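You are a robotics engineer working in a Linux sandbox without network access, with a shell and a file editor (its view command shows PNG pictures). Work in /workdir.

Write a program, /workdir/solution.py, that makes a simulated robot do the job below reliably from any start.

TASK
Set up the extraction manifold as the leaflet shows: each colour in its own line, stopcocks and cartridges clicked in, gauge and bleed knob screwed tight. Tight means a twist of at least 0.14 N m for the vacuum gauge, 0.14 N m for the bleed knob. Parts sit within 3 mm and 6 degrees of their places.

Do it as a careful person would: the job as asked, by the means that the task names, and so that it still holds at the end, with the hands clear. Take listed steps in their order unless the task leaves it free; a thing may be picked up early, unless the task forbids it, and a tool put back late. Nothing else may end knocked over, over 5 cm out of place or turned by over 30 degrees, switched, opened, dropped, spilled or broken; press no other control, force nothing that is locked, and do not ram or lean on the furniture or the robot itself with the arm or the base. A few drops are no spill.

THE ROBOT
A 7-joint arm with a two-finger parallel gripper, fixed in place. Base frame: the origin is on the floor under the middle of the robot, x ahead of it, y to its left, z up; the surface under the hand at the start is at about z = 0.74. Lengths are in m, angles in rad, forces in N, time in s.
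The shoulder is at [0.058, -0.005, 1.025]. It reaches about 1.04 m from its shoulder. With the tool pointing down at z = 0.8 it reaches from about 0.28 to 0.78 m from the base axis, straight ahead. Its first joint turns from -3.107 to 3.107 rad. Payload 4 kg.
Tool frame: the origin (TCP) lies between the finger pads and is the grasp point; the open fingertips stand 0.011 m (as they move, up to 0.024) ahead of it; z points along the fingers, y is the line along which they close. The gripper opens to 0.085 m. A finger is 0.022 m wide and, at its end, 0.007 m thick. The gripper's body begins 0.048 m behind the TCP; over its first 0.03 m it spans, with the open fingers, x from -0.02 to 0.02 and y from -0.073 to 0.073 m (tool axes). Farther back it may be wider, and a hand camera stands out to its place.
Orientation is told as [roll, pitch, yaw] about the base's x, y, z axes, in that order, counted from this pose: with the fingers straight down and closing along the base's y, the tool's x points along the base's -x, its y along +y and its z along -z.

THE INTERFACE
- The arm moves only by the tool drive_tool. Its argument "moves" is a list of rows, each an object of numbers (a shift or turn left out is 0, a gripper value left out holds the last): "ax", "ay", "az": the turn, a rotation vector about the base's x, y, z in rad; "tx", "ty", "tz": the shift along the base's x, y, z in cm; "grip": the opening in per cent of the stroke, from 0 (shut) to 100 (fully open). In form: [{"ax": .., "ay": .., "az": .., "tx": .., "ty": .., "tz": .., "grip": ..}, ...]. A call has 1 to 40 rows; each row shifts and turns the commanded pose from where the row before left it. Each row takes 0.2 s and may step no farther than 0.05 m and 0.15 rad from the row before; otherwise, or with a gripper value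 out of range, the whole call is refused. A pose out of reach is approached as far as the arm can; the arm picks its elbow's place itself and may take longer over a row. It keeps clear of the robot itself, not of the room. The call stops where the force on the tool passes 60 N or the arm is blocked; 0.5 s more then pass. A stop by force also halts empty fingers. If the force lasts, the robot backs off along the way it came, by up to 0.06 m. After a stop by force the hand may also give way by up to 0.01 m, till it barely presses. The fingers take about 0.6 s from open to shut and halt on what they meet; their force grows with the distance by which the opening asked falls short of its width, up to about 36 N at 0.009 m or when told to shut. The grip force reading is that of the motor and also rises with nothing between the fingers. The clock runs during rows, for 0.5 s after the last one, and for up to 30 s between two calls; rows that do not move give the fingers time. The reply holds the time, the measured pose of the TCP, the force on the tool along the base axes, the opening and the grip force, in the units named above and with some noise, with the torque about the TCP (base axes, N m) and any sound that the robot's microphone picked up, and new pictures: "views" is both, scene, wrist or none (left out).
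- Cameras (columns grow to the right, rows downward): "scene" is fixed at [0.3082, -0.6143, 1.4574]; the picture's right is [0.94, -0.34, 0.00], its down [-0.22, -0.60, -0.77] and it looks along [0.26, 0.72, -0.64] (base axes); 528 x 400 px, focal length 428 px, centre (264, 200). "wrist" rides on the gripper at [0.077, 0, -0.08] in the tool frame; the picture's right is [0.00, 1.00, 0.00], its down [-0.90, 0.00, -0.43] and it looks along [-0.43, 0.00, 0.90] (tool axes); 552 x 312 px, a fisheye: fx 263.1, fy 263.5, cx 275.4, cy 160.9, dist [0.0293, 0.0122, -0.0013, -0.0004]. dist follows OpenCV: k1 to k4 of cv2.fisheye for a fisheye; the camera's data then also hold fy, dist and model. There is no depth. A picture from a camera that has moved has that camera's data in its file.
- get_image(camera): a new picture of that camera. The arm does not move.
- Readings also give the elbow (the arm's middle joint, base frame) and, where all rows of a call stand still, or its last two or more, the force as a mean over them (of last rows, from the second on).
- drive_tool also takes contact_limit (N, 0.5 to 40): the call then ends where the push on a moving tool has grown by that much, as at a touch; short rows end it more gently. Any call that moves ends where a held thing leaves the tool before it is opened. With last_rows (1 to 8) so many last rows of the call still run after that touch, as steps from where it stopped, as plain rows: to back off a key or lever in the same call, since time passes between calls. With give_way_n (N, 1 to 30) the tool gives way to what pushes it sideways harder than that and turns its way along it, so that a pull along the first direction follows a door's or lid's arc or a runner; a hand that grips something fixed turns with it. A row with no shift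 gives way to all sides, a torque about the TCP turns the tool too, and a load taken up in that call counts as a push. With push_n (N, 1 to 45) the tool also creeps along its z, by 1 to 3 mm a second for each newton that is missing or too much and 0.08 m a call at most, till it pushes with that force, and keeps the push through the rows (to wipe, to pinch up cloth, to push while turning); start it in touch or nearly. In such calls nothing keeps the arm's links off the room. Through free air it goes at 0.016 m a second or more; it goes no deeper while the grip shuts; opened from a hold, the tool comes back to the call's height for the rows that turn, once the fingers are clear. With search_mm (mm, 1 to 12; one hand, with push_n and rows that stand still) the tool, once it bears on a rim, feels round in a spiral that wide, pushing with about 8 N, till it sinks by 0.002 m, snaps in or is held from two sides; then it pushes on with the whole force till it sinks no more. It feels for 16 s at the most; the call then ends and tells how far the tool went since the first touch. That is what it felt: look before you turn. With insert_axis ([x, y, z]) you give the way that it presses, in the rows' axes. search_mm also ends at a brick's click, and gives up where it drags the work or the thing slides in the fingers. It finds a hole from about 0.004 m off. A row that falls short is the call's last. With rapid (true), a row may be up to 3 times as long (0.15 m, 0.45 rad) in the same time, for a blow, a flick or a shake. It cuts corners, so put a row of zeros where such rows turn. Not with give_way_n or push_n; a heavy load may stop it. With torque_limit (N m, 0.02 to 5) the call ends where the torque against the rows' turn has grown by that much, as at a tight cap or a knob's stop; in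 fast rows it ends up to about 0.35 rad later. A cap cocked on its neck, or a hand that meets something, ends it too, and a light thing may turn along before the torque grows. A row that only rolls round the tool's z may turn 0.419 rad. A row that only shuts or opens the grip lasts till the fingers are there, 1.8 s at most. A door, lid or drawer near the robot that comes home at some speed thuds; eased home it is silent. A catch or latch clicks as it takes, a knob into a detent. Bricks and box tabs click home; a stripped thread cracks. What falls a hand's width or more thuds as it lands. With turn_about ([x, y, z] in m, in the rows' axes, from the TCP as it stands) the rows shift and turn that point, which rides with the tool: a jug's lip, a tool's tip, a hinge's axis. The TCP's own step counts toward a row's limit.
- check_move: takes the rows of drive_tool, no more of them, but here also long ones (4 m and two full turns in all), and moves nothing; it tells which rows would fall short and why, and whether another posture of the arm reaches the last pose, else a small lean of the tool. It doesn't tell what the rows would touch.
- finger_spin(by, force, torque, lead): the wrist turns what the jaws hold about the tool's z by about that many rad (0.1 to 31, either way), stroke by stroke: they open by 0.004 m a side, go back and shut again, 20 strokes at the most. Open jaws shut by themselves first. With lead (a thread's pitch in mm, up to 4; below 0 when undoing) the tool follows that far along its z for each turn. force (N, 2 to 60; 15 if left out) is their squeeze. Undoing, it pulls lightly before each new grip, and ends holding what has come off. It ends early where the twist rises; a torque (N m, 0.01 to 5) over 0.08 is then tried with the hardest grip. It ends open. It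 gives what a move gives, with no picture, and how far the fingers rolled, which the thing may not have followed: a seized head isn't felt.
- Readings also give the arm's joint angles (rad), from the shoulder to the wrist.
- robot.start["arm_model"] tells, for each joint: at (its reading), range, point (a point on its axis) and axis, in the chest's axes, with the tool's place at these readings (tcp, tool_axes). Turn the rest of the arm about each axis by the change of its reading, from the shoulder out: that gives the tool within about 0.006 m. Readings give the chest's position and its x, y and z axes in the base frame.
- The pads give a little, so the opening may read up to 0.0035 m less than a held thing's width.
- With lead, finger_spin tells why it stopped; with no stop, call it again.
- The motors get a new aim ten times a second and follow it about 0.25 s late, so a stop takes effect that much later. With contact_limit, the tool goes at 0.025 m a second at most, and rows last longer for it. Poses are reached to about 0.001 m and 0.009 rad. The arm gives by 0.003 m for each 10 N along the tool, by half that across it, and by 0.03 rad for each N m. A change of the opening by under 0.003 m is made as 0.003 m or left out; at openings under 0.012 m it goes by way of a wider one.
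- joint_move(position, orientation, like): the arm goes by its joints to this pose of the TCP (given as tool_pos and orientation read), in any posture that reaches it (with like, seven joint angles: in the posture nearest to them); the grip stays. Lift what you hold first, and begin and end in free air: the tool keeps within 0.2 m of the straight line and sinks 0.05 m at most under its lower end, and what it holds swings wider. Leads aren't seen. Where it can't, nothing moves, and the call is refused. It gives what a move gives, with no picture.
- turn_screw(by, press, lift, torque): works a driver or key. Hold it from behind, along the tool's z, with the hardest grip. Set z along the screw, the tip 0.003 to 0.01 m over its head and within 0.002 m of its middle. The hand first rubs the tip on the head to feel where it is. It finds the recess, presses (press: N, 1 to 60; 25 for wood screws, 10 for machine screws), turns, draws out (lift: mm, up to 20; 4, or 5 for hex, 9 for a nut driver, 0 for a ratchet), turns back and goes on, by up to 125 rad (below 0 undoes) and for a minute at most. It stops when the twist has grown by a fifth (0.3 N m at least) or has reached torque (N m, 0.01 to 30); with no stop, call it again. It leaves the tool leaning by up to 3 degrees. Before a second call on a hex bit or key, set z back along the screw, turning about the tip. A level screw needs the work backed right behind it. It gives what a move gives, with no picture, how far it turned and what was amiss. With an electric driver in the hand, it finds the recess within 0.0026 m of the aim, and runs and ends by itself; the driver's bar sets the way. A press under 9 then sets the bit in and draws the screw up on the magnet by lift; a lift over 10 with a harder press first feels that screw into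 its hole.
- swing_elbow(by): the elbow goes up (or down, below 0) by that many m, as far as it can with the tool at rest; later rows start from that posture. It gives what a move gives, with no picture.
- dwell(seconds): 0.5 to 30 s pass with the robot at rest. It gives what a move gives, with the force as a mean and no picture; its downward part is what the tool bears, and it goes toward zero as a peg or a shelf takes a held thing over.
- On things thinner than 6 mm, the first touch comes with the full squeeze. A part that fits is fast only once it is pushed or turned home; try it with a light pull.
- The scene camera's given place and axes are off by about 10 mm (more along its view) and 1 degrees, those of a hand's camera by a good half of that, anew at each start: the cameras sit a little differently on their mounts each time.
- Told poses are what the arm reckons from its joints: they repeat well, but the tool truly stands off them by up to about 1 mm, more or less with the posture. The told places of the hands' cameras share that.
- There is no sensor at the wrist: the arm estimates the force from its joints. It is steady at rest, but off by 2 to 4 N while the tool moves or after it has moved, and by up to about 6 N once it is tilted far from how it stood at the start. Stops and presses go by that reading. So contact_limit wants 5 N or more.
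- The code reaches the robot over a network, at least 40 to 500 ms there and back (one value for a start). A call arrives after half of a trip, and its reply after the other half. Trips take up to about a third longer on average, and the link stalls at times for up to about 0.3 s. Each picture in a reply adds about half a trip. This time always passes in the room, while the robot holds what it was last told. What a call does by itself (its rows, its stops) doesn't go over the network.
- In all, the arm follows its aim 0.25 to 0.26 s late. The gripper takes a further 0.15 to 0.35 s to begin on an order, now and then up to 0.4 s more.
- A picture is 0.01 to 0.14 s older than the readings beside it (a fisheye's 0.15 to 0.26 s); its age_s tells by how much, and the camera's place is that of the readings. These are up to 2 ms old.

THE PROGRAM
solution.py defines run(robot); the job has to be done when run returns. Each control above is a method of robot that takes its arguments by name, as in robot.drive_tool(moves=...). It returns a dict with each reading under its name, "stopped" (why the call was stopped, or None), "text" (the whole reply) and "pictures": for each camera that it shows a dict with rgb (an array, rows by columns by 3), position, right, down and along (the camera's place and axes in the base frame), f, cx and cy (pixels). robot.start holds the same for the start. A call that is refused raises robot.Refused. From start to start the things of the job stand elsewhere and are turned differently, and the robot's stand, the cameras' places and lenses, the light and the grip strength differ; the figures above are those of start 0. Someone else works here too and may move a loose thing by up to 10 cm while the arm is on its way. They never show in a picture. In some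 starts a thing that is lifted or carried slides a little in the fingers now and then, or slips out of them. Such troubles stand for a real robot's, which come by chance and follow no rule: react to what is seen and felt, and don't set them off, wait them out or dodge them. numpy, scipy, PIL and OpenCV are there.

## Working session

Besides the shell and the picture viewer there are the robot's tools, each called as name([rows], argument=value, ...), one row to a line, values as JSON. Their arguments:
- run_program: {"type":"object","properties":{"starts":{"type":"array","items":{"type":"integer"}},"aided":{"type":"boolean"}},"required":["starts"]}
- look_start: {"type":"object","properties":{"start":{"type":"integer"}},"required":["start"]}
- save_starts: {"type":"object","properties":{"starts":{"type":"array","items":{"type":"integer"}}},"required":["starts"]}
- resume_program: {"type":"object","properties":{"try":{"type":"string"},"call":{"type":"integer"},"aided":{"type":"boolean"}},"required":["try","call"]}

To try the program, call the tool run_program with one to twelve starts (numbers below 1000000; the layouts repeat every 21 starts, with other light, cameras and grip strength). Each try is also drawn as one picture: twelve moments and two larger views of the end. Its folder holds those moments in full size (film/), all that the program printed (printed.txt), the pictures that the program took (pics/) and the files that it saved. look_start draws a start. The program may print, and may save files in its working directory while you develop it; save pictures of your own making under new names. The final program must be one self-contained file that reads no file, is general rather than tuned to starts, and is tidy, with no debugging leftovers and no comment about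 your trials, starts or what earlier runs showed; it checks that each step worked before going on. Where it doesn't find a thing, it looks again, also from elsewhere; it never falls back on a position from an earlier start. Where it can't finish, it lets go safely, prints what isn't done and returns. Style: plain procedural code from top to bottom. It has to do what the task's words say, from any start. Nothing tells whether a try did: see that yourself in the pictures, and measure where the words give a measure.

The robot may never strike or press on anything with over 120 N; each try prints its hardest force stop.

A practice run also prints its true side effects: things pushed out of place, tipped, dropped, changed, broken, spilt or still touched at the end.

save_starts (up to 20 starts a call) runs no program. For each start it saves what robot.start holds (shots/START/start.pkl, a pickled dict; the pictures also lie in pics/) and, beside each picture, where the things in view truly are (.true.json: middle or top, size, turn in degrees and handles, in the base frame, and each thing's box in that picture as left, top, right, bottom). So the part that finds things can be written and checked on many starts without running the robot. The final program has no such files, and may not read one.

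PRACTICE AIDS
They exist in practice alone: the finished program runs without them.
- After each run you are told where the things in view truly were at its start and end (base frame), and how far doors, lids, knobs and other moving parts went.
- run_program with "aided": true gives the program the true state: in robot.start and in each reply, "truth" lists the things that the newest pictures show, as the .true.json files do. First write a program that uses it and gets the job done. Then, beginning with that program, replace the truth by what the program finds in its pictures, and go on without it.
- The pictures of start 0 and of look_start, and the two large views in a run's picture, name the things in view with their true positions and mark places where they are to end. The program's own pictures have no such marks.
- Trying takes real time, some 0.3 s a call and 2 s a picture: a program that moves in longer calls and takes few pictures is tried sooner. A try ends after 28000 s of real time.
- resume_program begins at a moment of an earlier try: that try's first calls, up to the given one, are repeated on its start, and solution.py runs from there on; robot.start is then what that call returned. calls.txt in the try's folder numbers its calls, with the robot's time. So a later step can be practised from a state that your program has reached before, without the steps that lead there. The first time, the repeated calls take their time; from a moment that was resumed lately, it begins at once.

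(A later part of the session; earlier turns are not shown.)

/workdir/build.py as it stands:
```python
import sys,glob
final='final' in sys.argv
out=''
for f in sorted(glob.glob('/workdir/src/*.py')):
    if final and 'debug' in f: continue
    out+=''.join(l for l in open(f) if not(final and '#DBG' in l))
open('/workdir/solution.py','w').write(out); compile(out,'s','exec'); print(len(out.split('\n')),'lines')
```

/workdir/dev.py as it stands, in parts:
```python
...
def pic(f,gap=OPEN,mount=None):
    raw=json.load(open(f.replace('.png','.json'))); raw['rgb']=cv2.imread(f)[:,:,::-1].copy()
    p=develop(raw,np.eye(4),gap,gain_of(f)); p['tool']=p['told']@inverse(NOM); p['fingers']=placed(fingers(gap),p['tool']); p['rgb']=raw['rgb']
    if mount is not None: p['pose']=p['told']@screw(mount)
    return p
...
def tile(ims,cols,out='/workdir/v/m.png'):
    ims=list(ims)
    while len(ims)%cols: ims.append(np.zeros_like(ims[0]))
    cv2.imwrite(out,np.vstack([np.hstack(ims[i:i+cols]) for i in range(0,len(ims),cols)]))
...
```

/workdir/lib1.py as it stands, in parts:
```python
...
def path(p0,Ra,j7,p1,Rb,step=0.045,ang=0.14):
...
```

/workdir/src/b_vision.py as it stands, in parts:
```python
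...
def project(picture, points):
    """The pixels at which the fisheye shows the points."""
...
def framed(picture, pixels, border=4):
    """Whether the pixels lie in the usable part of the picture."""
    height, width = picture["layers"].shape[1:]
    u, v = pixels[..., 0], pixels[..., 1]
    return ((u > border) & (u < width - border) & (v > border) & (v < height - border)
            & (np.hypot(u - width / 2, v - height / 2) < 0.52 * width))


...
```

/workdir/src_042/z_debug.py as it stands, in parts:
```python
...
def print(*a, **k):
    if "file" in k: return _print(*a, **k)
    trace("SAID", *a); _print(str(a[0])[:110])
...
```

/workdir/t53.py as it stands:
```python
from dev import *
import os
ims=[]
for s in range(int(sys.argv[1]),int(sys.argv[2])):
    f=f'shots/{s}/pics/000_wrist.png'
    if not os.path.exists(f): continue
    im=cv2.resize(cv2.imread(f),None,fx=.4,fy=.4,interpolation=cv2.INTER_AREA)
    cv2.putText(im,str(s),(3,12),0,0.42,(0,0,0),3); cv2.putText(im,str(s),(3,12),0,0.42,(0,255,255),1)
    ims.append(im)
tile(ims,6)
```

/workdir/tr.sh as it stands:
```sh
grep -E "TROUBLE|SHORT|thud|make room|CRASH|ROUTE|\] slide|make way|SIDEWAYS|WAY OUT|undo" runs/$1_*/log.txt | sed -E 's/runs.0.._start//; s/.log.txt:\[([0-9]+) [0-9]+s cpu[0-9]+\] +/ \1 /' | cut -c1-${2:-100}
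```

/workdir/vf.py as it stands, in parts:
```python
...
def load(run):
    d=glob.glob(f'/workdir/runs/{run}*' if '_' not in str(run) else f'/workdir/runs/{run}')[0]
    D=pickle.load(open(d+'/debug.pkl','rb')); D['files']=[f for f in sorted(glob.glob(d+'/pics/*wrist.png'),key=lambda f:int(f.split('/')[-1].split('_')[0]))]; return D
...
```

```bash
cd /workdir && cat > t55.py <<'EOF'
from dev import *
R=[]
for s in range(2000,2126):
    f=f'shots/{s}/pics/000_wrist.png'
    if not os.path.exists(f): continue
    rgb=cv2.imread(f)[...,::-1].astype(np.float32)/255
    raw=json.load(open(f.replace('.png','.json'))); p=pic(f)
    g=np.stack(np.meshgrid(np.arange(.32,.62,.004),np.arange(-.2,.3,.004),[.74]),-1).reshape(-1,3)
    uv=project(p,g); uv=uv[framed(p,uv)&(uv[:,1]<230)].astype(int)
    px=rgb[uv[:,1],uv[:,0]]; m=np.median(px,axis=0)
    grey=rgb.mean(2); hp=grey-cv2.GaussianBlur(grey,(0,0),1.2)
    noise=np.median(abs(hp[uv[:,1],uv[:,0]]))
    g1=cv2.GaussianBlur(grey,(0,0),.7); g2=cv2.GaussianBlur(grey,(0,0),2.5)
    e=lambda a:np.percentile(np.hypot(cv2.Sobel(a,5,1,0),cv2.Sobel(a,5,0,1)),99.5)
    R.append((s,m[0]/m[1],m[2]/m[1],m.mean(),noise*255,e(g1)/e(g2),np.percentile(grey[:220],99),raw['f']))
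R=np.array(R)
for i,n in enumerate(['R/G','B/G','lum','noise','sharp','white','f'],1):
    o=R[np.argsort(R[:,i])]
    print(n,'median %.2f'%np.median(R[:,i]),'low',' '.join('%d:%.2f'%(r[0],r[i]) for r in o[:5]),'| high',' '.join('%d:%.2f'%(r[0],r[i]) for r in o[::-1][:5]))
EOF
python3 t55.py; python3 t53.py 2042 2126
```

```text
R/G median 1.02 low 2047:0.92 2097:0.93 2085:0.93 2071:0.94 2092:0.95 | high 2010:1.12 2091:1.10 2001:1.08 2059:1.08 2066:1.06
B/G median 0.94 low 2091:0.88 2014:0.88 2041:0.88 2010:0.88 2074:0.89 | high 2047:1.02 2085:1.02 2092:1.01 2058:1.01 2032:1.01
lum median 0.66 low 2095:0.45 2039:0.46 2032:0.46 2091:0.47 2008:0.51 | high 2064:0.91 2102:0.89 2050:0.87 2123:0.87 2002:0.86
noise median 0.99 low 2024:0.54 2054:0.55 2044:0.59 2012:0.61 2058:0.61 | high 2118:1.93 2030:1.93 2020:1.71 2125:1.66 2001:1.66
sharp median 2.08 low 2012:1.67 2044:1.75 2025:1.77 2116:1.79 2009:1.80 | high 2073:2.52 2125:2.47 2111:2.46 2029:2.44 2068:2.43
white median 1.00 low 2021:0.77 2032:0.77 2039:0.79 2110:0.83 2014:0.84 | high 2123:1.00 2118:1.00 2119:1.00 2121:1.00 2111:1.00
f median 263.10 low 2000:263.10 2001:263.10 2002:263.10 2003:263.10 2004:263.10 | high 2125:263.10 2124:263.10 2123:263.10 2122:263.10 2121:263.10
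```

View /workdir/v/m.png

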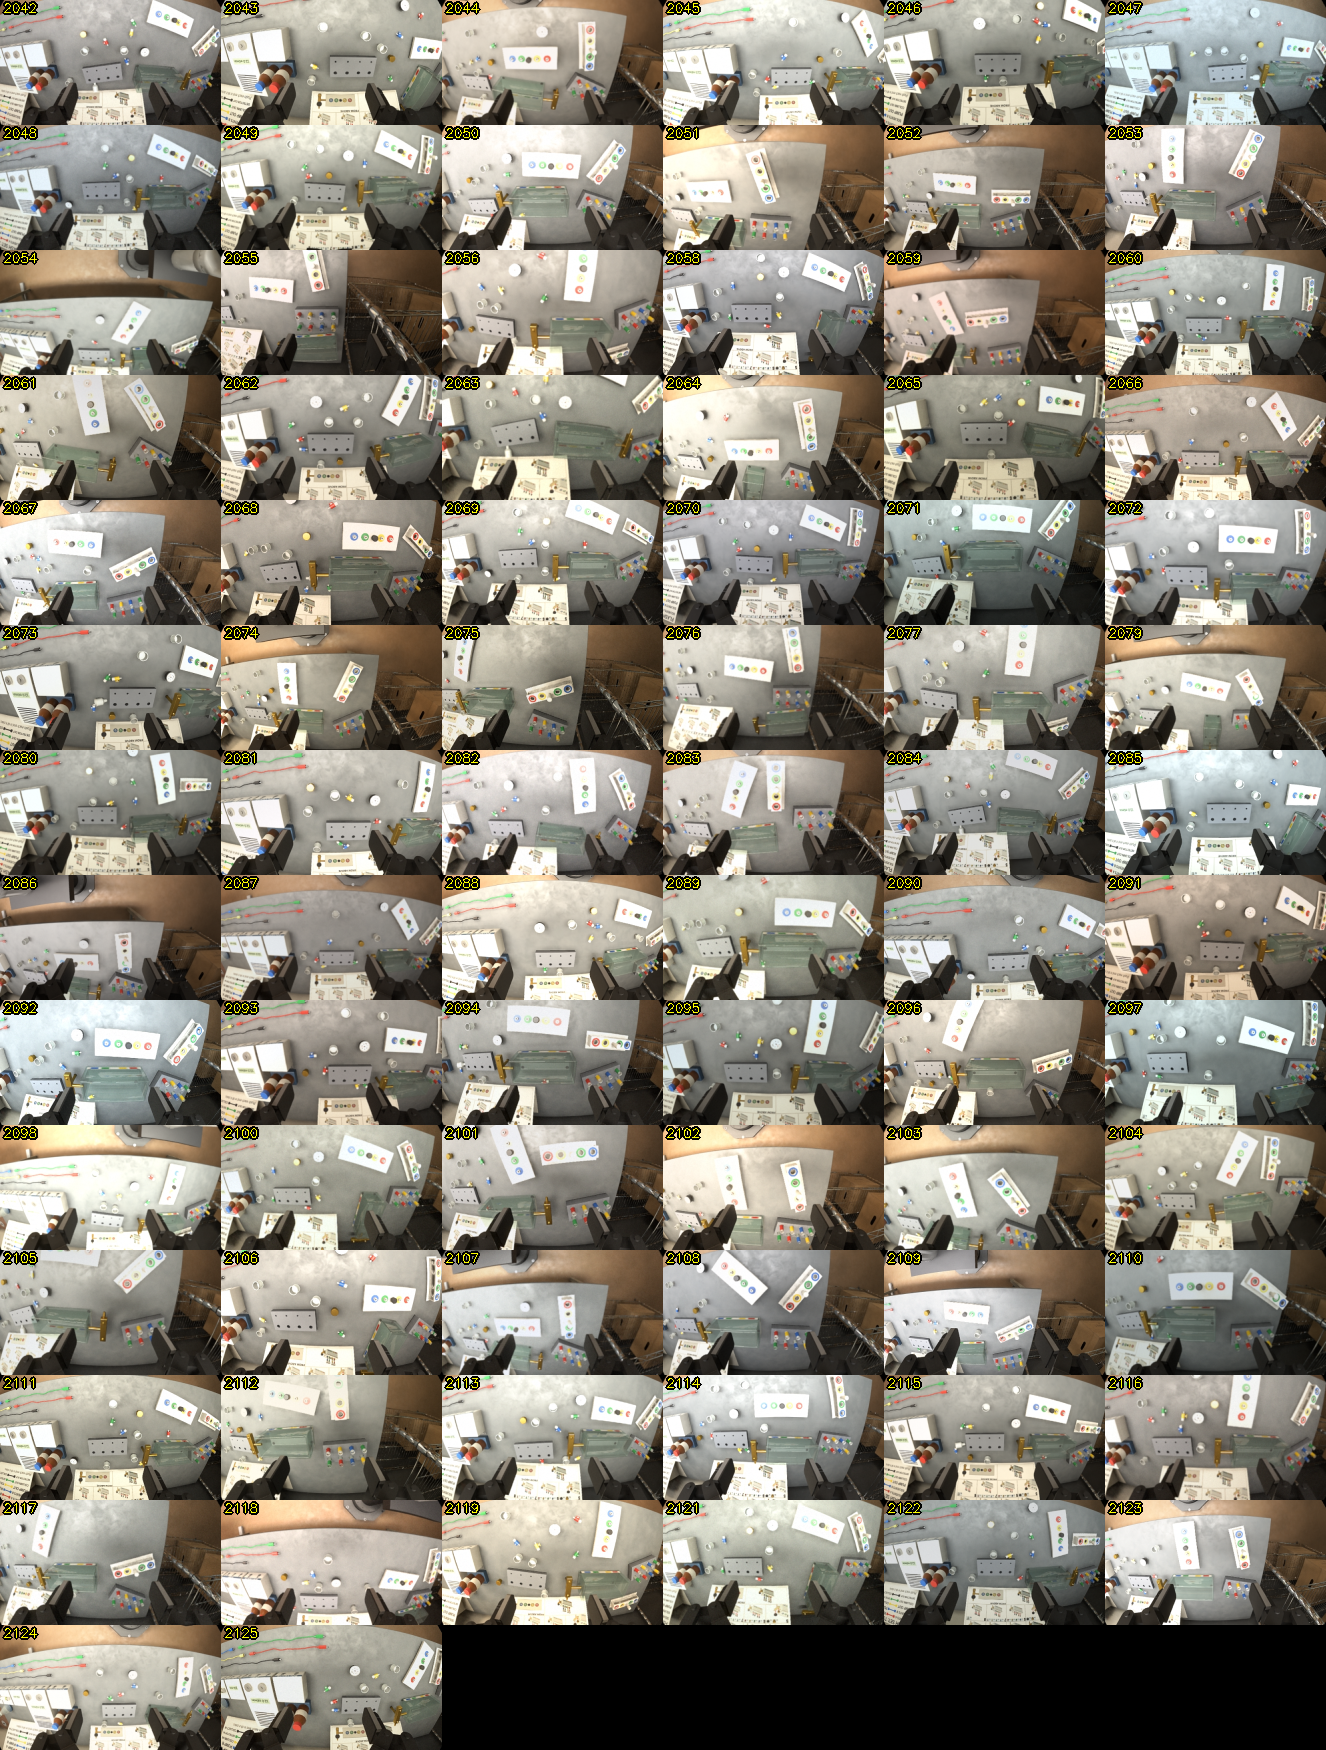

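```bash
cd /workdir && python3 build.py && python3 -c "import ast;ast.parse(open('solution.py').read())" && awk 'length>120' src/[a-f]*.py | grep -v DBG | head
```

```text
1942 lines
```

run_program(starts=[1017,2098,2064,2102,2095,2032,2091,2012,2044,2118,2047,2021], aided=true)

```text
start 1017: the program ran to its end; ended at 1980 s after 807 calls; force stops 0; side effects: none; picture: runs/049_start1017/film.png
truly, at the start (base frame, m): glass vacuum chamber middle [0.6, 0.111, 0.794], turned -86.0 degrees; tube carrier middle [0.461, 0.4, 0.783], turned 119.0 degrees; chamber lid middle [0.363, 0.16, 0.76], turned 83.0 degrees; collection tube middle [0.7, 0.368, 0.784], turned -74.0 degrees; sample cup middle [0.472, 0.212, 0.764], turned -10.0 degrees; collection tube middle [0.675, 0.456, 0.784], turned -74.0 degrees; sample cup middle [0.466, 0.03, 0.764], turned 34.0 degrees; collection tube middle [0.712, 0.323, 0.784], turned -74.0 degrees; sample cup middle [0.654, -0.189, 0.764], turned -175.0 degrees; collection tube middle [0.687, 0.412, 0.784], turned -74.0 degrees; sample cup middle [0.415, -0.15, 0.764], turned -173.0 degrees; stopcock middle [0.416, -0.067, 0.746], turned 155.0 degrees; sorbent cartridge middle [0.666, 0.31, 0.779], turned -74.0 degrees; stopcock middle [0.486, -0.051, 0.746], turned 76.0 degrees; sorbent cartridge middle [0.654, 0.355, 0.779], turned -74.0 degrees; stopcock middle [0.656, -0.259, 0.746], turned 91.0 degrees
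truly, at the end (base frame, m): glass vacuum chamber middle [0.6, 0.111, 0.794], turned -86.0 degrees; tube carrier middle [0.587, 0.142, 0.794], turned -86.0 degrees; chamber lid middle [0.588, 0.143, 0.861], turned -86.0 degrees; sample cup middle [0.583, 0.215, 0.969], turned -141.0 degrees; sample cup middle [0.585, 0.175, 0.969], turned -91.0 degrees; sample cup middle [0.59, 0.111, 0.969], turned -111.0 degrees; sample cup middle [0.592, 0.07, 0.969], turned -49.0 degrees; stopcock middle [0.579, 0.214, 0.879], turned -86.0 degrees; sorbent cartridge middle [0.583, 0.214, 0.924], turned -131.0 degrees; stopcock middle [0.582, 0.174, 0.879], turned -86.0 degrees; sorbent cartridge middle [0.585, 0.175, 0.924], turned -86.0 degrees; stopcock middle [0.586, 0.11, 0.879], turned -85.0 degrees; sorbent cartridge middle [0.59, 0.111, 0.924], turned -71.0 degrees; stopcock middle [0.589, 0.071, 0.879], turned -87.0 degrees; sorbent cartridge middle [0.593, 0.071, 0.924], turned -41.0 degrees; vacuum gauge middle [0.632, -0.016, 0.836], turned -101.0 degrees
The manifold is set up.

start 2098: the program ran to its end; ended at 481 s after 156 calls; force stops 0; side effects: none; picture: runs/049_start2098/film.png
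truly, at the start (base frame, m): glass vacuum chamber middle [0.619, 0.036, 0.794], turned -91.0 degrees; tube carrier middle [0.784, 0.293, 0.783], turned 101.0 degrees; chamber lid middle [0.385, 0.065, 0.76], turned 176.0 degrees; collection tube middle [0.578, 0.312, 0.784], turned -71.0 degrees; sample cup middle [0.669, -0.194, 0.77], turned 48.0 degrees; collection tube middle [0.548, 0.399, 0.784], turned -71.0 degrees; sample cup middle [0.327, -0.327, 0.764], turned -94.0 degrees; collection tube middle [0.593, 0.269, 0.784], turned -71.0 degrees; sample cup middle [0.514, -0.235, 0.764], turned 121.0 degrees; collection tube middle [0.563, 0.356, 0.784], turned -71.0 degrees; sample cup middle [0.494, -0.293, 0.764], turned 51.0 degrees; stopcock middle [0.346, -0.062, 0.746], turned 152.0 degrees; sorbent cartridge middle [0.548, 0.253, 0.779], turned -71.0 degrees; stopcock middle [0.453, -0.215, 0.746], turned 114.0 degrees; sorbent cartridge middle [0.533, 0.297, 0.779], turned -71.0 degrees; stopcock middle [0.491, -0.056, 0.746], turned 61.0 degrees
truly, at the end (base frame, m): glass vacuum chamber middle [0.619, 0.036, 0.794], turned -91.0 degrees; tube carrier middle [0.784, 0.293, 0.783], turned 101.0 degrees; chamber lid middle [0.385, 0.065, 0.76], turned 176.0 degrees; collection tube middle [0.578, 0.312, 0.784], turned -71.0 degrees; sample cup middle [0.669, -0.194, 0.77], turned 48.0 degrees; collection tube middle [0.548, 0.399, 0.784], turned -71.0 degrees; sample cup middle [0.327, -0.327, 0.764], turned -94.0 degrees; collection tube middle [0.593, 0.269, 0.784], turned -71.0 degrees; sample cup middle [0.514, -0.235, 0.764], turned 121.0 degrees; collection tube middle [0.563, 0.356, 0.784], turned -71.0 degrees; sample cup middle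 [0.494, -0.293, 0.764], turned 51.0 degrees; stopcock middle [0.346, -0.062, 0.746], turned 152.0 degrees; sorbent cartridge middle [0.548, 0.253, 0.779], turned -71.0 degrees; stopcock middle [0.453, -0.215, 0.746], turned 114.0 degrees; sorbent cartridge middle [0.533, 0.297, 0.779], turned -71.0 degrees; stopcock middle [0.491, -0.056, 0.746], turned 61.0 degrees
Stopped at: the cup of the green line can't be found. Not done: carrier, tube of the red line, tube of the yel

start 2064: the program ran to its end; ended at 2114 s after 879 calls; force stops 0; side effects: none; picture: runs/049_start2064/film.png
truly, at the start (base frame, m): glass vacuum chamber middle [0.727, 0.208, 0.794], turned -10.0 degrees; tube carrier middle [0.393, 0.429, 0.783], turned 15.0 degrees; chamber lid middle [0.497, 0.212, 0.76], turned -89.0 degrees; collection tube middle [0.655, 0.408, 0.784], turned -113.0 degrees; sample cup middle [0.505, -0.063, 0.764], turned -179.0 degrees; collection tube middle [0.691, 0.493, 0.784], turned -113.0 degrees; sample cup middle [0.464, -0.131, 0.764], turned 134.0 degrees; collection tube middle [0.637, 0.366, 0.784], turned -113.0 degrees; sample cup middle [0.439, -0.272, 0.764], turned -144.0 degrees; collection tube middle [0.673, 0.451, 0.784], turned -113.0 degrees; sample cup middle [0.64, -0.322, 0.764], turned 133.0 degrees; stopcock middle [0.358, 0.12, 0.746], turned -125.0 degrees; sorbent cartridge middle [0.593, 0.385, 0.779], turned -113.0 degrees; stopcock middle [0.596, -0.312, 0.746], turned -28.0 degrees; sorbent cartridge middle [0.611, 0.427, 0.779], turned -113.0 degrees; stopcock middle [0.652, 0.029, 0.746], turned 139.0 degrees
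truly, at the end (base frame, m): glass vacuum chamber middle [0.575, 0.205, 0.794], turned -11.0 degrees; tube carrier middle [0.541, 0.203, 0.794], turned -11.0 degrees; chamber lid middle [0.542, 0.203, 0.861], turned -11.0 degrees; sample cup middle [0.612, 0.189, 0.969], turned -176.0 degrees; sample cup middle [0.575, 0.197, 0.969], turned 168.0 degrees; sample cup middle [0.511, 0.21, 0.969], turned -125.0 degrees; sample cup middle [0.471, 0.217, 0.969], turned -149.0 degrees; stopcock middle [0.47, 0.214, 0.879], turned -12.0 degrees; sorbent cartridge middle [0.471, 0.217, 0.924], turned -117.0 degrees; stopcock middle [0.51, 0.206, 0.879], turned -11.0 degrees; sorbent cartridge middle [0.51, 0.209, 0.924], turned -144.0 degrees; stopcock middle [0.572, 0.193, 0.879], turned -12.0 degrees; sorbent cartridge middle [0.574, 0.197, 0.924], turned -117.0 degrees; stopcock middle [0.611, 0.185, 0.879], turned -11.0 degrees; sorbent cartridge middle [0.612, 0.189, 0.924], turned -160.0 degrees; vacuum gauge middle [0.705, 0.202, 0.836], turned 1.0 degrees
The manifold is set up.

start 2102: the program ran to its end; ended at 2229 s after 872 calls; force stops 0; side effects: none; picture: runs/049_start2102/film.png
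truly, at the start (base frame, m): glass vacuum chamber middle [0.637, 0.107, 0.794], turned -91.0 degrees; tube carrier middle [0.449, 0.374, 0.783], turned -165.0 degrees; chamber lid middle [0.437, 0.128, 0.76], turned -177.0 degrees; collection tube middle [0.677, 0.361, 0.784], turned -102.0 degrees; sample cup middle [0.432, -0.022, 0.764], turned 119.0 degrees; collection tube middle [0.696, 0.451, 0.784], turned -102.0 degrees; sample cup middle [0.485, -0.269, 0.764], turned -14.0 degrees; collection tube middle [0.668, 0.316, 0.784], turned -102.0 degrees; sample cup middle [0.711, -0.341, 0.764], turned -29.0 degrees; collection tube middle [0.687, 0.406, 0.784], turned -102.0 degrees; sample cup middle [0.541, -0.362, 0.764], turned -110.0 degrees; stopcock middle [0.597, -0.09, 0.746], turned -176.0 degrees; sorbent cartridge middle [0.621, 0.325, 0.779], turned -102.0 degrees; stopcock middle [0.5, -0.214, 0.746], turned 149.0 degrees; sorbent cartridge middle [0.63, 0.37, 0.779], turned -102.0 degrees; stopcock middle [0.713, -0.243, 0.746], turned -35.0 degrees
truly, at the end (base frame, m): glass vacuum chamber middle [0.638, 0.107, 0.794], turned -90.0 degrees; tube carrier middle [0.63, 0.137, 0.794], turned -90.0 degrees; chamber lid middle [0.63, 0.138, 0.861], turned -90.0 degrees; sample cup middle [0.63, 0.066, 0.969], turned -166.0 degrees; sample cup middle [0.631, 0.21, 0.969], turned 30.0 degrees; sample cup middle [0.631, 0.17, 0.969], turned 91.0 degrees; collection tube middle [0.63, 0.064, 0.797], turned -32.0 degrees; sample cup middle [0.63, 0.107, 0.969], turned -80.0 degrees; stopcock middle [0.627, 0.21, 0.879], turned -90.0 degrees; sorbent cartridge middle [0.63, 0.21, 0.924], turned -119.0 degrees; stopcock middle [0.627, 0.17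, 0.879], turned -90.0 degrees; sorbent cartridge middle [0.63, 0.17, 0.924], turned -74.0 degrees; stopcock middle [0.626, 0.106, 0.879], turned -91.0 degrees; sorbent cartridge middle [0.63, 0.106, 0.924], turned 180.0 degrees; stopcock middle [0.626, 0.066, 0.879], turned -90.0 degrees; sorbent cartridge middle [0.63, 0.066, 0.924], turned -77.0 degrees
The manifold is set up.

start 2095: the program ran to its end; ended at 1882 s after 750 calls; force stops 0; side effects: none; picture: runs/049_start2095/film.png
truly, at the start (base frame, m): glass vacuum chamber middle [0.59, 0.061, 0.794], turned -92.0 degrees; tube carrier middle [0.387, 0.322, 0.783], turned 157.0 degrees; chamber lid middle [0.391, 0.027, 0.76], turned 175.0 degrees; collection tube middle [0.661, 0.339, 0.784], turned -62.0 degrees; sample cup middle [0.394, -0.351, 0.764], turned 58.0 degrees; collection tube middle [0.617, 0.42, 0.784], turned -62.0 degrees; sample cup middle [0.58, -0.131, 0.764], turned 16.0 degrees; collection tube middle [0.683, 0.298, 0.784], turned -62.0 degrees; sample cup middle [0.318, -0.133, 0.764], turned 72.0 degrees; collection tube middle [0.639, 0.379, 0.784], turned -62.0 degrees; sample cup middle [0.661, -0.427, 0.764], turned 143.0 degrees; stopcock middle [0.467, -0.341, 0.746], turned 158.0 degrees; sorbent cartridge middle [0.641, 0.276, 0.779], turned -62.0 degrees; stopcock middle [0.462, -0.192, 0.746], turned 77.0 degrees; sorbent cartridge middle [0.619, 0.316, 0.779], turned -62.0 degrees; stopcock middle [0.438, -0.272, 0.746], turned 85.0 degrees
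truly, at the end (base frame, m): glass vacuum chamber middle [0.591, 0.061, 0.794], turned -92.0 degrees; tube carrier middle [0.584, 0.094, 0.794], turned -92.0 degrees; chamber lid middle [0.582, 0.093, 0.861], turned -92.0 degrees; collection tube middle [0.586, 0.166, 0.797], turned -47.0 degrees; sample cup middle [0.58, 0.02, 0.969], turned -169.0 degrees; collection tube middle [0.585, 0.126, 0.797], turned -137.0 degrees; sample cup middle [0.583, 0.125, 0.969], turned 179.0 degrees; collection tube middle [0.583, 0.062, 0.797], turned 178.0 degrees; sample cup middle [0.582, 0.061, 0.969], turned 116.0 degrees; collection tube middle [0.582, 0.022, 0.797], turned 178.0 degrees; sample cup middle [0.585, 0.165, 0.969], turned 171.0 degrees; stopcock middle [0.58, 0.165, 0.879], turned -93.0 degrees; sorbent cartridge middle [0.584, 0.165, 0.924], turned -135.0 degrees; stopcock middle [0.579, 0.125, 0.879], turned -91.0 degrees; sorbent cartridge middle [0.583, 0.125, 0.924], turned -80.0 degrees; stopcock middle [0.577, 0.061, 0.879], turned -91.0 degrees
The manifold is set up.

start 2032: the program ran to its end; ended at 2132 s after 773 calls; force stops 0; side effects: none; picture: runs/049_start2032/film.png
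truly, at the start (base frame, m): glass vacuum chamber middle [0.59, 0.061, 0.794], turned -92.0 degrees; tube carrier middle [0.387, 0.322, 0.783], turned 157.0 degrees; chamber lid middle [0.391, 0.027, 0.76], turned 175.0 degrees; collection tube middle [0.661, 0.339, 0.784], turned -62.0 degrees; sample cup middle [0.394, -0.351, 0.764], turned 58.0 degrees; collection tube middle [0.617, 0.42, 0.784], turned -62.0 degrees; sample cup middle [0.58, -0.131, 0.764], turned 16.0 degrees; collection tube middle [0.683, 0.298, 0.784], turned -62.0 degrees; sample cup middle [0.318, -0.133, 0.764], turned 72.0 degrees; collection tube middle [0.639, 0.379, 0.784], turned -62.0 degrees; sample cup middle [0.661, -0.427, 0.764], turned 143.0 degrees; stopcock middle [0.467, -0.341, 0.746], turned 158.0 degrees; sorbent cartridge middle [0.641, 0.276, 0.779], turned -62.0 degrees; stopcock middle [0.462, -0.192, 0.746], turned 77.0 degrees; sorbent cartridge middle [0.619, 0.316, 0.779], turned -62.0 degrees; stopcock middle [0.438, -0.272, 0.746], turned 85.0 degrees
truly, at the end (base frame, m): glass vacuum chamber middle [0.59, 0.061, 0.794], turned -92.0 degrees; tube carrier middle [0.582, 0.092, 0.794], turned -92.0 degrees; chamber lid middle [0.581, 0.092, 0.861], turned -92.0 degrees; sample cup middle [0.58, 0.019, 0.969], turned 176.0 degrees; sample cup middle [0.583, 0.124, 0.969], turned 179.0 degrees; sample cup middle [0.585, 0.165, 0.969], turned 116.0 degrees; sample cup middle [0.581, 0.06, 0.969], turned 171.0 degrees; stopcock middle [0.58, 0.164, 0.879], turned -92.0 degrees; sorbent cartridge middle [0.584, 0.164, 0.924], turned -137.0 degrees; stopcock middle [0.579, 0.124, 0.879], turned -92.0 degrees; sorbent cartridge middle [0.583, 0.124,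 0.924], turned -80.0 degrees; stopcock middle [0.577, 0.06, 0.879], turned -92.0 degrees; sorbent cartridge middle [0.581, 0.06, 0.924], turned -33.0 degrees; stopcock middle [0.576, 0.02, 0.879], turned -92.0 degrees; sorbent cartridge middle [0.579, 0.02, 0.924], turned -51.0 degrees; vacuum gauge middle [0.609, -0.068, 0.836], turned -22.0 degrees
The manifold is set up.

start 2091: the program ran to its end; ended at 2216 s after 857 calls; force stops 0; side effects: none; picture: runs/049_start2091/film.png
truly, at the start (base frame, m): glass vacuum chamber middle [0.571, 0.087, 0.794], turned -87.0 degrees; tube carrier middle [0.388, 0.322, 0.783], turned -175.0 degrees; chamber lid middle [0.394, 0.138, 0.76], turned -106.0 degrees; collection tube middle [0.645, 0.336, 0.784], turned -84.0 degrees; sample cup middle [0.406, -0.2, 0.764], turned 138.0 degrees; collection tube middle [0.636, 0.428, 0.784], turned -84.0 degrees; sample cup middle [0.69, -0.212, 0.764], turned 96.0 degrees; collection tube middle [0.65, 0.291, 0.784], turned -84.0 degrees; sample cup middle [0.632, -0.33, 0.764], turned -104.0 degrees; collection tube middle [0.641, 0.382, 0.784], turned -84.0 degrees; sample cup middle [0.383, -0.312, 0.764], turned 156.0 degrees; stopcock middle [0.523, -0.257, 0.746], turned -150.0 degrees; sorbent cartridge middle [0.602, 0.286, 0.779], turned -84.0 degrees; stopcock middle [0.694, -0.089, 0.746], turned 36.0 degrees; sorbent cartridge middle [0.597, 0.332, 0.779], turned -84.0 degrees; stopcock middle [0.484, -0.268, 0.746], turned 55.0 degrees
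truly, at the end (base frame, m): glass vacuum chamber middle [0.57, 0.086, 0.794], turned -88.0 degrees; tube carrier middle [0.558, 0.116, 0.794], turned -88.0 degrees; chamber lid middle [0.559, 0.116, 0.861], turned -88.0 degrees; sample cup middle [0.563, 0.044, 0.969], turned -102.0 degrees; sample cup middle [0.555, 0.189, 0.969], turned -126.0 degrees; sample cup middle [0.558, 0.148, 0.969], turned -21.0 degrees; sample cup middle [0.56, 0.084, 0.969], turned -143.0 degrees; stopcock middle [0.552, 0.188, 0.879], turned -88.0 degrees; sorbent cartridge middle [0.556, 0.188, 0.924], turned -118.0 degrees; stopcock middle [0.554, 0.148, 0.879], turned -88.0 degrees; sorbent cartridge middle [0.558, 0.148, 0.924], turned -73.0 degrees; stopcock middle [0.557, 0.084, 0.879], turned -88.0 degrees; sorbent cartridge middle [0.56, 0.084, 0.924], turned -133.0 degrees; stopcock middle [0.558, 0.044, 0.879], turned -88.0 degrees; sorbent cartridge middle [0.562, 0.044, 0.924], turned -42.0 degrees; vacuum gauge middle [0.598, -0.041, 0.836], turned 48.0 degrees
The manifold is set up.

start 2012: the program ran to its end; ended at 2109 s after 790 calls; force stops 0; side effects: none; picture: runs/049_start2012/film.png
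truly, at the start (base frame, m): glass vacuum chamber middle [0.589, -0.122, 0.794], turned -90.0 degrees; tube carrier middle [0.55, 0.177, 0.783], turned 107.0 degrees; chamber lid middle [0.383, -0.218, 0.76], turned 154.0 degrees; collection tube middle [0.739, 0.133, 0.784], turned -116.0 degrees; sample cup middle [0.696, -0.112, 0.764], turned -166.0 degrees; collection tube middle [0.779, 0.215, 0.784], turned -116.0 degrees; sample cup middle [0.666, -0.508, 0.764], turned 67.0 degrees; collection tube middle [0.719, 0.091, 0.784], turned -116.0 degrees; sample cup middle [0.426, -0.518, 0.764], turned -133.0 degrees; collection tube middle [0.759, 0.174, 0.784], turned -116.0 degrees; sample cup middle [0.68, -0.317, 0.764], turned 0.0 degrees; stopcock middle [0.498, -0.401, 0.746], turned -35.0 degrees; sorbent cartridge middle [0.675, 0.112, 0.779], turned -116.0 degrees; stopcock middle [0.609, -0.345, 0.77], turned -74.0 degrees; sorbent cartridge middle [0.695, 0.153, 0.779], turned -116.0 degrees; stopcock middle [0.643, -0.301, 0.746], turned -33.0 degrees
truly, at the end (base frame, m): glass vacuum chamber middle [0.589, -0.122, 0.794], turned -90.0 degrees; tube carrier middle [0.581, -0.09, 0.794], turned -90.0 degrees; chamber lid middle [0.579, -0.09, 0.861], turned -90.0 degrees; sample cup middle [0.58, -0.058, 0.969], turned 105.0 degrees; sample cup middle [0.58, -0.122, 0.969], turned 112.0 degrees; sample cup middle [0.579, -0.163, 0.969], turned -164.0 degrees; sample cup middle [0.58, -0.018, 0.969], turned 91.0 degrees; stopcock middle [0.576, -0.018, 0.879], turned -90.0 degrees; sorbent cartridge middle [0.579, -0.018, 0.924], turned -150.0 degrees; stopcock middle [0.576, -0.058, 0.879], turned -89.0 degrees; sorbent cartridge middle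 [0.58, -0.058, 0.924], turned 151.0 degrees; stopcock middle [0.576, -0.122, 0.879], turned -90.0 degrees; sorbent cartridge middle [0.58, -0.122, 0.924], turned -164.0 degrees; stopcock middle [0.576, -0.162, 0.879], turned -90.0 degrees; sorbent cartridge middle [0.58, -0.162, 0.924], turned 165.0 degrees; vacuum gauge middle [0.613, -0.25, 0.836], turned -173.0 degrees
The manifold is set up.

start 2044: the program ran to its end; ended at 2176 s after 764 calls; force stops 0; side effects: none; picture: runs/049_start2044/film.png
truly, at the start (base frame, m): glass vacuum chamber middle [0.597, 0.189, 0.794], turned 82.0 degrees; tube carrier middle [0.399, 0.443, 0.783], turned 7.0 degrees; chamber lid middle [0.45, 0.21, 0.76], turned -90.0 degrees; collection tube middle [0.607, 0.437, 0.784], turned -116.0 degrees; sample cup middle [0.326, -0.047, 0.764], turned 17.0 degrees; collection tube middle [0.648, 0.52, 0.784], turned -116.0 degrees; sample cup middle [0.486, -0.18, 0.764], turned -123.0 degrees; collection tube middle [0.587, 0.396, 0.784], turned -116.0 degrees; sample cup middle [0.514, -0.053, 0.764], turned 66.0 degrees; collection tube middle [0.627, 0.479, 0.784], turned -116.0 degrees; sample cup middle [0.675, -0.081, 0.764], turned 108.0 degrees; stopcock middle [0.549, -0.006, 0.746], turned -133.0 degrees; sorbent cartridge middle [0.544, 0.417, 0.779], turned -116.0 degrees; stopcock middle [0.471, -0.103, 0.746], turned 47.0 degrees; sorbent cartridge middle [0.564, 0.459, 0.779], turned -116.0 degrees; stopcock middle [0.396, 0.052, 0.746], turned 27.0 degrees
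truly, at the end (base frame, m): glass vacuum chamber middle [0.604, 0.173, 0.794], turned 90.0 degrees; tube carrier middle [0.613, 0.14, 0.794], turned 90.0 degrees; chamber lid middle [0.614, 0.141, 0.861], turned 90.0 degrees; sample cup middle [0.615, 0.215, 0.969], turned 107.0 degrees; sample cup middle [0.615, 0.109, 0.969], turned -3.0 degrees; sample cup middle [0.614, 0.174, 0.969], turned 81.0 degrees; sample cup middle [0.614, 0.069, 0.969], turned -150.0 degrees; stopcock middle [0.617, 0.069, 0.879], turned 89.0 degrees; sorbent cartridge middle [0.614, 0.069, 0.924], turned -150.0 degrees; stopcock middle [0.618, 0.11, 0.879], turned 90.0 degrees; sorbent cartridge middle [0.614, 0.109, 0.924], turned -91.0 degrees; stopcock middle [0.618, 0.173, 0.879], turned 90.0 degrees; sorbent cartridge middle [0.614, 0.174, 0.924], turned -150.0 degrees; stopcock middle [0.618, 0.213, 0.879], turned 90.0 degrees; sorbent cartridge middle [0.615, 0.214, 0.924], turned -91.0 degrees; vacuum gauge middle [0.582, 0.301, 0.836], turned -120.0 degrees
The manifold is set up.

start 2118: the program ran to its end; ended at 2117 s after 839 calls; force stops 0; side effects: none; picture: runs/049_start2118/film.png
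truly, at the start (base frame, m): glass vacuum chamber middle [0.764, 0.146, 0.794], turned -85.0 degrees; tube carrier middle [0.399, 0.196, 0.783], turned -169.0 degrees; chamber lid middle [0.478, -0.008, 0.76], turned -100.0 degrees; collection tube middle [0.633, 0.173, 0.784], turned -90.0 degrees; sample cup middle [0.357, -0.361, 0.764], turned -40.0 degrees; collection tube middle [0.633, 0.265, 0.784], turned -90.0 degrees; sample cup middle [0.484, -0.402, 0.764], turned -5.0 degrees; collection tube middle [0.634, 0.127, 0.784], turned -90.0 degrees; sample cup middle [0.631, -0.236, 0.764], turned -173.0 degrees; collection tube middle [0.633, 0.219, 0.784], turned -90.0 degrees; sample cup middle [0.494, -0.19, 0.764], turned -9.0 degrees; stopcock middle [0.649, -0.555, 0.746], turned 78.0 degrees; sorbent cartridge middle [0.586, 0.127, 0.779], turned -90.0 degrees; stopcock middle [0.48, -0.46, 0.746], turned 16.0 degrees; sorbent cartridge middle [0.585, 0.173, 0.779], turned -90.0 degrees; stopcock middle [0.664, -0.469, 0.746], turned -12.0 degrees
truly, at the end (base frame, m): glass vacuum chamber middle [0.649, -0.044, 0.794], turned -118.0 degrees; tube carrier middle [0.656, -0.012, 0.794], turned -117.0 degrees; chamber lid middle [0.657, -0.012, 0.861], turned -117.0 degrees; sample cup middle [0.624, -0.075, 0.969], turned 53.0 degrees; sample cup middle [0.643, -0.04, 0.969], turned 163.0 degrees; sample cup middle [0.691, 0.052, 0.969], turned -100.0 degrees; sample cup middle [0.673, 0.017, 0.969], turned 123.0 degrees; stopcock middle [0.687, 0.054, 0.879], turned -118.0 degrees; sorbent cartridge middle [0.691, 0.052, 0.924], turned 169.0 degrees; stopcock middle [0.668, 0.018, 0.879], turned -118.0 degrees; sorbent cartridge middle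 [0.672, 0.017, 0.924], turned -116.0 degrees; stopcock middle [0.639, -0.039, 0.879], turned -117.0 degrees; sorbent cartridge middle [0.642, -0.04, 0.924], turned -28.0 degrees; stopcock middle [0.62, -0.074, 0.879], turned -117.0 degrees; sorbent cartridge middle [0.624, -0.076, 0.924], turned -88.0 degrees; vacuum gauge middle [0.61, -0.169, 0.836], turned 5.0 degrees
The manifold is set up.

start 2047: the program ran to its end; ended at 2303 s after 857 calls; force stops 0; side effects: none; picture: runs/049_start2047/film.png
truly, at the start (base frame, m): glass vacuum chamber middle [0.578, 0.138, 0.794], turned -91.0 degrees; tube carrier middle [0.463, 0.468, 0.783], turned 60.0 degrees; chamber lid middle [0.449, 0.225, 0.76], turned -91.0 degrees; collection tube middle [0.674, 0.409, 0.784], turned -88.0 degrees; sample cup middle [0.475, -0.239, 0.764], turned 13.0 degrees; collection tube middle [0.671, 0.501, 0.784], turned -88.0 degrees; sample cup middle [0.617, -0.011, 0.754], turned -180.0 degrees; collection tube middle [0.675, 0.363, 0.784], turned -88.0 degrees; sample cup middle [0.471, -0.173, 0.764], turned -90.0 degrees; collection tube middle [0.672, 0.455, 0.784], turned -88.0 degrees; sample cup middle [0.504, -0.087, 0.764], turned 128.0 degrees; stopcock middle [0.341, 0.078, 0.746], turned -148.0 degrees; sorbent cartridge middle [0.627, 0.362, 0.779], turned -88.0 degrees; stopcock middle [0.495, -0.315, 0.746], turned -149.0 degrees; sorbent cartridge middle [0.626, 0.408, 0.779], turned -88.0 degrees; stopcock middle [0.672, 0.063, 0.746], turned 101.0 degrees
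truly, at the end (base frame, m): glass vacuum chamber middle [0.567, 0.111, 0.794], turned -102.0 degrees; tube carrier middle [0.565, 0.143, 0.794], turned -102.0 degrees; chamber lid middle [0.565, 0.145, 0.861], turned -102.0 degrees; sample cup middle [0.58, 0.215, 0.969], turned 62.0 degrees; sample cup middle [0.551, 0.075, 0.969], turned -97.0 degrees; sample cup middle [0.572, 0.176, 0.969], turned 18.0 degrees; sample cup middle [0.56, 0.114, 0.969], turned -124.0 degrees; stopcock middle [0.576, 0.216, 0.879], turned -104.0 degrees; sorbent cartridge middle [0.58, 0.215, 0.924], turned -131.0 degrees; stopcock middle [0.568, 0.177, 0.879], turned -102.0 degrees; sorbent cartridge middle [0.572, 0.176, 0.924], turned -74.0 degrees; stopcock middle [0.555, 0.114, 0.879], turned -103.0 degrees; sorbent cartridge middle [0.559, 0.114, 0.924], turned -147.0 degrees; stopcock middle [0.546, 0.075, 0.879], turned -102.0 degrees; sorbent cartridge middle [0.55, 0.075, 0.924], turned -74.0 degrees; vacuum gauge middle [0.562, -0.019, 0.836], turned 13.0 degrees
The manifold is set up.

start 2021: the program ran to its end; ended at 4442 s after 1680 calls; force stops 0; side effects: none; picture: runs/049_start2021/film.png
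truly, at the start (base frame, m): glass vacuum chamber middle [0.609, 0.083, 0.794], turned 85.0 degrees; tube carrier middle [0.426, 0.342, 0.783], turned 135.0 degrees; chamber lid middle [0.35, 0.096, 0.76], turned -103.0 degrees; collection tube middle [0.694, 0.357, 0.784], turned -77.0 degrees; sample cup middle [0.487, -0.114, 0.764], turned -179.0 degrees; collection tube middle [0.674, 0.447, 0.784], turned -77.0 degrees; sample cup middle [0.646, -0.375, 0.764], turned 21.0 degrees; collection tube middle [0.704, 0.312, 0.784], turned -77.0 degrees; sample cup middle [0.687, -0.248, 0.754], turned -65.0 degrees; collection tube middle [0.684, 0.402, 0.784], turned -77.0 degrees; sample cup middle [0.488, -0.274, 0.764], turned 106.0 degrees; stopcock middle [0.461, -0.189, 0.746], turned -66.0 degrees; sorbent cartridge middle [0.657, 0.302, 0.779], turned -77.0 degrees; stopcock middle [0.421, -0.084, 0.75], turned 85.0 degrees; sorbent cartridge middle [0.647, 0.347, 0.779], turned -77.0 degrees; stopcock middle [0.379, -0.076, 0.75], turned 124.0 degrees
truly, at the end (base frame, m): glass vacuum chamber middle [0.609, 0.084, 0.794], turned 85.0 degrees; tube carrier middle [0.615, 0.052, 0.794], turned 85.0 degrees; chamber lid middle [0.616, 0.051, 0.861], turned 85.0 degrees; sample cup middle [0.619, 0.084, 0.969], turned -155.0 degrees; sample cup middle [0.614, 0.019, 0.969], turned 142.0 degrees; sample cup middle [0.61, -0.021, 0.969], turned 130.0 degrees; stopcock middle [0.613, -0.021, 0.879], turned 85.0 degrees; sorbent cartridge middle [0.61, -0.021, 0.924], turned -144.0 degrees; stopcock middle [0.617, 0.019, 0.879], turned 85.0 degrees; sorbent cartridge middle [0.613, 0.019, 0.924], turned -81.0 degrees; stopcock middle [0.622, 0.083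, 0.879], turned 85.0 degrees; sorbent cartridge middle [0.619, 0.083, 0.924], turned -137.0 degrees; stopcock middle [0.626, 0.122, 0.879], turned 85.0 degrees; sorbent cartridge middle [0.623, 0.123, 0.924], turned -35.0 degrees; vacuum gauge middle [0.598, 0.214, 0.836], turned -50.0 degrees; bleed knob middle [0.666, 0.208, 0.835], turned -56.0 degrees
Stopped at: cup of the blue line: the cup of the blue line can't be found. Not done: cup of the blue line.
```

```bash
cd /workdir && sh tr.sh 049 | cut -c1-200 | head -70; python3 lg.py 049_start2098 0 160 | cut -c1-150 | head -70
```

```text
2012 72 make room early [('stopcock', 2)]
2021 56 ROUTE margin -0.002
2021 129 make room early [('stopcock', 3)]
2021 549 TROUBLE ('stopcock', 2) it slipped out of the fingers
2021 865 HEARD ['heard: thud']
2021 865 TROUBLE ('cup', 3) it slipped out of the fingers
2021 867 HEARD ['heard: thud, thud']
2021 958 TROUBLE ('cup', 3) the cup of the blue line can't be found
2021 1049 TROUBLE ('cup', 3) the cup of the blue line can't be found
2021 1140 TROUBLE ('cup', 3) the cup of the blue line can't be found
2021 1249 TROUBLE ('cup', 3) the cup of the blue line can't be found
2021 1357 TROUBLE ('cup', 3) the cup of the blue line can't be found
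2021 1451 TROUBLE ('cup', 3) the cup of the blue line can't be found
2021 1546 TROUBLE ('cup', 3) the cup of the blue line can't be found
2021 1657 TROUBLE ('cup', 3) the cup of the blue line can't be found
2032 69 TROUBLE ('carrier',) it slipped out of the fingers
2044 57 slide 2 [0.6  0.16] 1.435 [0.62 0.14] 1.555 [0.02 0.04 0.11]
2047 59 make way ('cup', 3) 1 [0.57 0.17] -1.592
2047 73 WAY OUT [ 0.   -0.02  0.  ]
2047 86 slide 3 [0.57 0.17] -1.591 [0.57 0.15] -1.831 [ 0.02 -0.04  0.11]
2047 111 slide 2 [0.57 0.16] -1.703 [0.57 0.14] -1.823 [ 0.02 -0.04  0.11]
2047 126 make room early [('stopcock', 2)]
2064 57 make way ('lid',) 9 [0.54 0.2 ] -0.174
2064 80 slide 9 [0.7 0.2] -0.174 [0.54 0.2 ] -0.174 [ 0.02 -0.04  0.11]
2064 312 TROUBLE ('gauge',) the fingers missed it
2091 57 make room early [('stopcock', 1), ('stopcock', 3)]
2091 75 HEARD ['heard: thud']
2091 75 TROUBLE ('chamber',) it slipped out of the fingers
2091 81 make room early [('stopcock', 1), ('stopcock', 3)]
2091 122 make room early [('stopcock', 3)]
2102 104 make room early [('stopcock', 0)]
2102 441 HEARD ['heard: thud']
2102 441 TROUBLE ('stopcock', 1) it slipped out of the fingers
2102 830 TROUBLE ('cup', 3) it slipped out of the fingers
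2118 55 slide 11 [0.75 0.18] -1.476 [ 0.65 -0.02] -2.076 [ 0.02 -0.04  0.11]
26 table 0.245 0.465
26 seek #0 lid 0.30  at 0.387 0.064 0.740 175 T:2.2,-1.0,0.5 -0.6deg
26 mount [  0.26  -0.32  -4.37   1.81  -4.48 -12.49] 0.406
26 seek #1 lid 0.30 d 0.8,0.7,0.0 r 0.0,0.0,0.7 at 0.388 0.065 0.740 176 T:3.0,-0.3,0.5 0.1deg
26 seek #2 carrier 0.81  at 0.785 0.291 0.740 100 T:1.3,-2.4,0.0 -0.2deg
26 seek #3 chamber 0.74  at 0.612 0.067 0.740 -91 T:2.3,-0.7,0.0 -0.1deg
26 seek #4 leaflet 0.88  at 0.724 -0.198 0.740 1
26 seek #5 apparatus 0.37  at 0.601 -0.527 0.740 0
26 seek #6 full rack 0.68  at 0.549 0.324 0.740 -70
26 seek #7 holder 0.89  at 0.609 -0.278 0.740 -97
30 mount [ -0.01   0.39  -2.62  -1.3   -6.03 -13.3 ] 0.475
30 seek #8 lid 0.31 d -1.9,0.9,0.0 r 0.0,0.0,0.1 at 0.386 0.066 0.740 176 T:1.1,0.6,0.5 0.2deg
30 seek #9 carrier 0.79 d -2.7,0.4,0.0 r 0.0,0.0,-0.0 at 0.783 0.291 0.740 100 T:-1.4,-2.0,0.0 -0.3deg
30 seek #10 chamber 0.71 d -2.2,1.3,0.0 r 0.0,0.0,0.1 at 0.610 0.068 0.740 -90 T:0.1,0.5,0.0 0.0deg
30 seek #11 leaflet 0.84 d -2.4,0.9,0.0 r 0.0,0.0,0.0 at 0.721 -0.197 0.740 1
30 seek #12 apparatus 0.38 d -1.7,1.6,0.0 r 0.0,0.0,0.2 at 0.599 -0.525 0.740 0
30 seek #13 full rack 0.64 d -2.0,0.1,0.0 r 0.0,0.0,-0.0 at 0.547 0.324 0.740 -70
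30 seek #14 holder 0.88 d -1.9,1.0,0.0 r 0.0,0.0,0.0 at 0.607 -0.277 0.740 -97
45 mount [ -2.37  -1.65  -5.66  -7.3    1.32 -10.9 ] 0.588
45 confirm #15 lid 0.27 d -0.4,-0.7,0.0 r 0.0,0.0,-0.2 T:0.7,-0.0,0.5 -0.0deg
45 confirm #16 carrier 0.80 d 0.6,-0.5,0.0 r 0.0,0.0,0.0 T:-0.8,-2.5,0.0 -0.2deg
45 confirm #17 chamber 0.72 d 0.1,-1.4,0.0 r 0.0,0.0,-0.1 T:0.1,-0.9,0.0 -0.1deg
45 confirm #18 leaflet 0.82 d 0.5,-0.6,0.0 r 0.0,0.0,-0.1
45 confirm #19 apparatus 0.39 d -0.1,-2.0,0.0 r 0.0,0.0,-0.2
45 confirm #20 full rack 0.66 d 0.1,0.2,0.0 r 0.0,0.0,-0.1
45 confirm #21 holder 0.90 d -0.8,-1.0,0.0 r 0.0,0.0,-0.1
45 seek #22 stopcock0 0.32  at 0.331 -0.070 0.746 38 lying T:0.5,1.1,-1.6 -23.4deg tilt90
45 seek #23 stopcock1 0.50  at 0.437 -0.226 0.747 22 lying T:-0.3,-4.5,4.5 -1.8deg tilt90
45 seek #24 stopcock2 0.74  at 0.474 -0.050 0.747 -30 lying T:-0.6,-0.5,-0.1 -1.8deg tilt90
45 seek #25 stopcock3 0.66  at 0.449 -0.289 0.747 -138 lying T:none
45 seek #26 gauge 0.32  at 0.388 -0.148 0.740 0
45 seek #27 bleed knob 0.73  at 0.625 -0.423 0.740 0
45 seek #28 cup0 0.48  at 0.669 -0.194 0.740 0 T:-0.2,-0.4,-6.0 tilt2
45 seek #29 cup1 0.31  at 0.512 -0.236 0.740 0 T:-1.8,-1.4,0.0
45 seek #30 cup2 0.16  at 0.383 -0.621 0.744 177 lying T:none
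45 seek #31 cup3 0.37  at 0.325 -0.329 0.740 0 T:-2.0,-1.7,0.0
51 confirm #32 stopcock0 0.56 d 9.5,-8.1,1.1 r 106.0,127.5,8.2 T:0.6,0.7,2.9 -0.5deg tilt90
51 confirm #33 stopcock0 0.74 d -0.1,-0.5,-0.1 r -25.6,-48.2,0.8 T:0.0,0.3,-0.3 0.1deg tilt90
57 confirm #34 gauge 0.49 d -0.3,0.3,0.0 r 0.0,0.0,0.0
57 confirm #35 gauge 0.52 d 0.2,-0.2,0.0 r 0.0,0.0,0.0
63 confirm #36 cup1 0.66 d 1.4,1.6,0.0 r 0.0,0.0,0.0 T:-0.3,0.2,0.0
63 confirm #37 cup1 0.65 d -0.2,-0.4,0.0 r 0.0,0.0,0.0 T:-0.5,-0.2,0.0
69 confirm #38 cup2 0.06 d -12.6,-0.1,-0.1 r 0.1,0.4,-0.1 T:none
76 seek #39 cup2 0.22 d 244.4,244.2,17.9 r 0.3,0.3,-63.0 at 0.628 -0.377 0.762 114 lying T:none
81 confirm #40 cup2 0.08 d -14.6,22.1,0.3 r -0.5,1.1,-160.9 T:none
106 seek #41 cup2 0.28 d -244.7,-253.7,-8.0 r -17.7,-18.1,42.3 at 0.383 -0.631 0.754 157 lying T:none
111 confirm #42 cup2 0.07 d -3.4,-10.9,0.2 r -0.2,-0.5,-10.7 T:none
111 seek #43 cup2 0.25 d -6.2,16.8,-10.0 r 5.3,24.2,20.4 at 0.377 -0.614 0.744 177 lying T:none
115 confirm #44 cup2 0.10 d 1.6,9.3,0.0 r -0.0,-0.0,5.1 T:none
115 seek #45 cup2 0.37 d 8.2,2.8,10.2 r -2.5,-25.0,-7.1 at 0.385 -0.611 0.754 170 lying T:none
119 confirm #46 cup2 0.08 d -4.4,6.0,-0.1 r 0.0,0.2,10.7 T:none
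144 seek #47 cup2 0.31 d -1.5,-4.6,-10.2 r 3.4,25.0,3.0 at 0.384 -0.616 0.744 173 lying T:none
149 confirm #48 cup2 0.11 d -7.7,14.4,0.3 r 0.2,-0.6,50.5 T:none
149 seek #49 cup2 0.21 d -0.1,-2.6,0.1 r -0.1,-0.2,-0.4 at 0.384 -0.619 0.744 173 lying T:none
153 confirm #50 cup2 0.20 d -17.0,-10.1,0.0 r -0.0,-0.1,-85.5 T:none
153 SAID Stopped at: the cup of the green line can't be found. Not done: carrier, tube of the red line, tube of the yellow line, tube of the green lin
156 END pics 67
```

```bash
cd /workdir && cat > t56.py <<'EOF'
from vf import *
D=load(sys.argv[1])
tile([cv2.imread(D['files'][int(i)]) for i in sys.argv[2:]],3)
EOF
python3 t56.py 049_start2098 1 10 11 12 13 14 15 16 17
```

```text
(no output)
```

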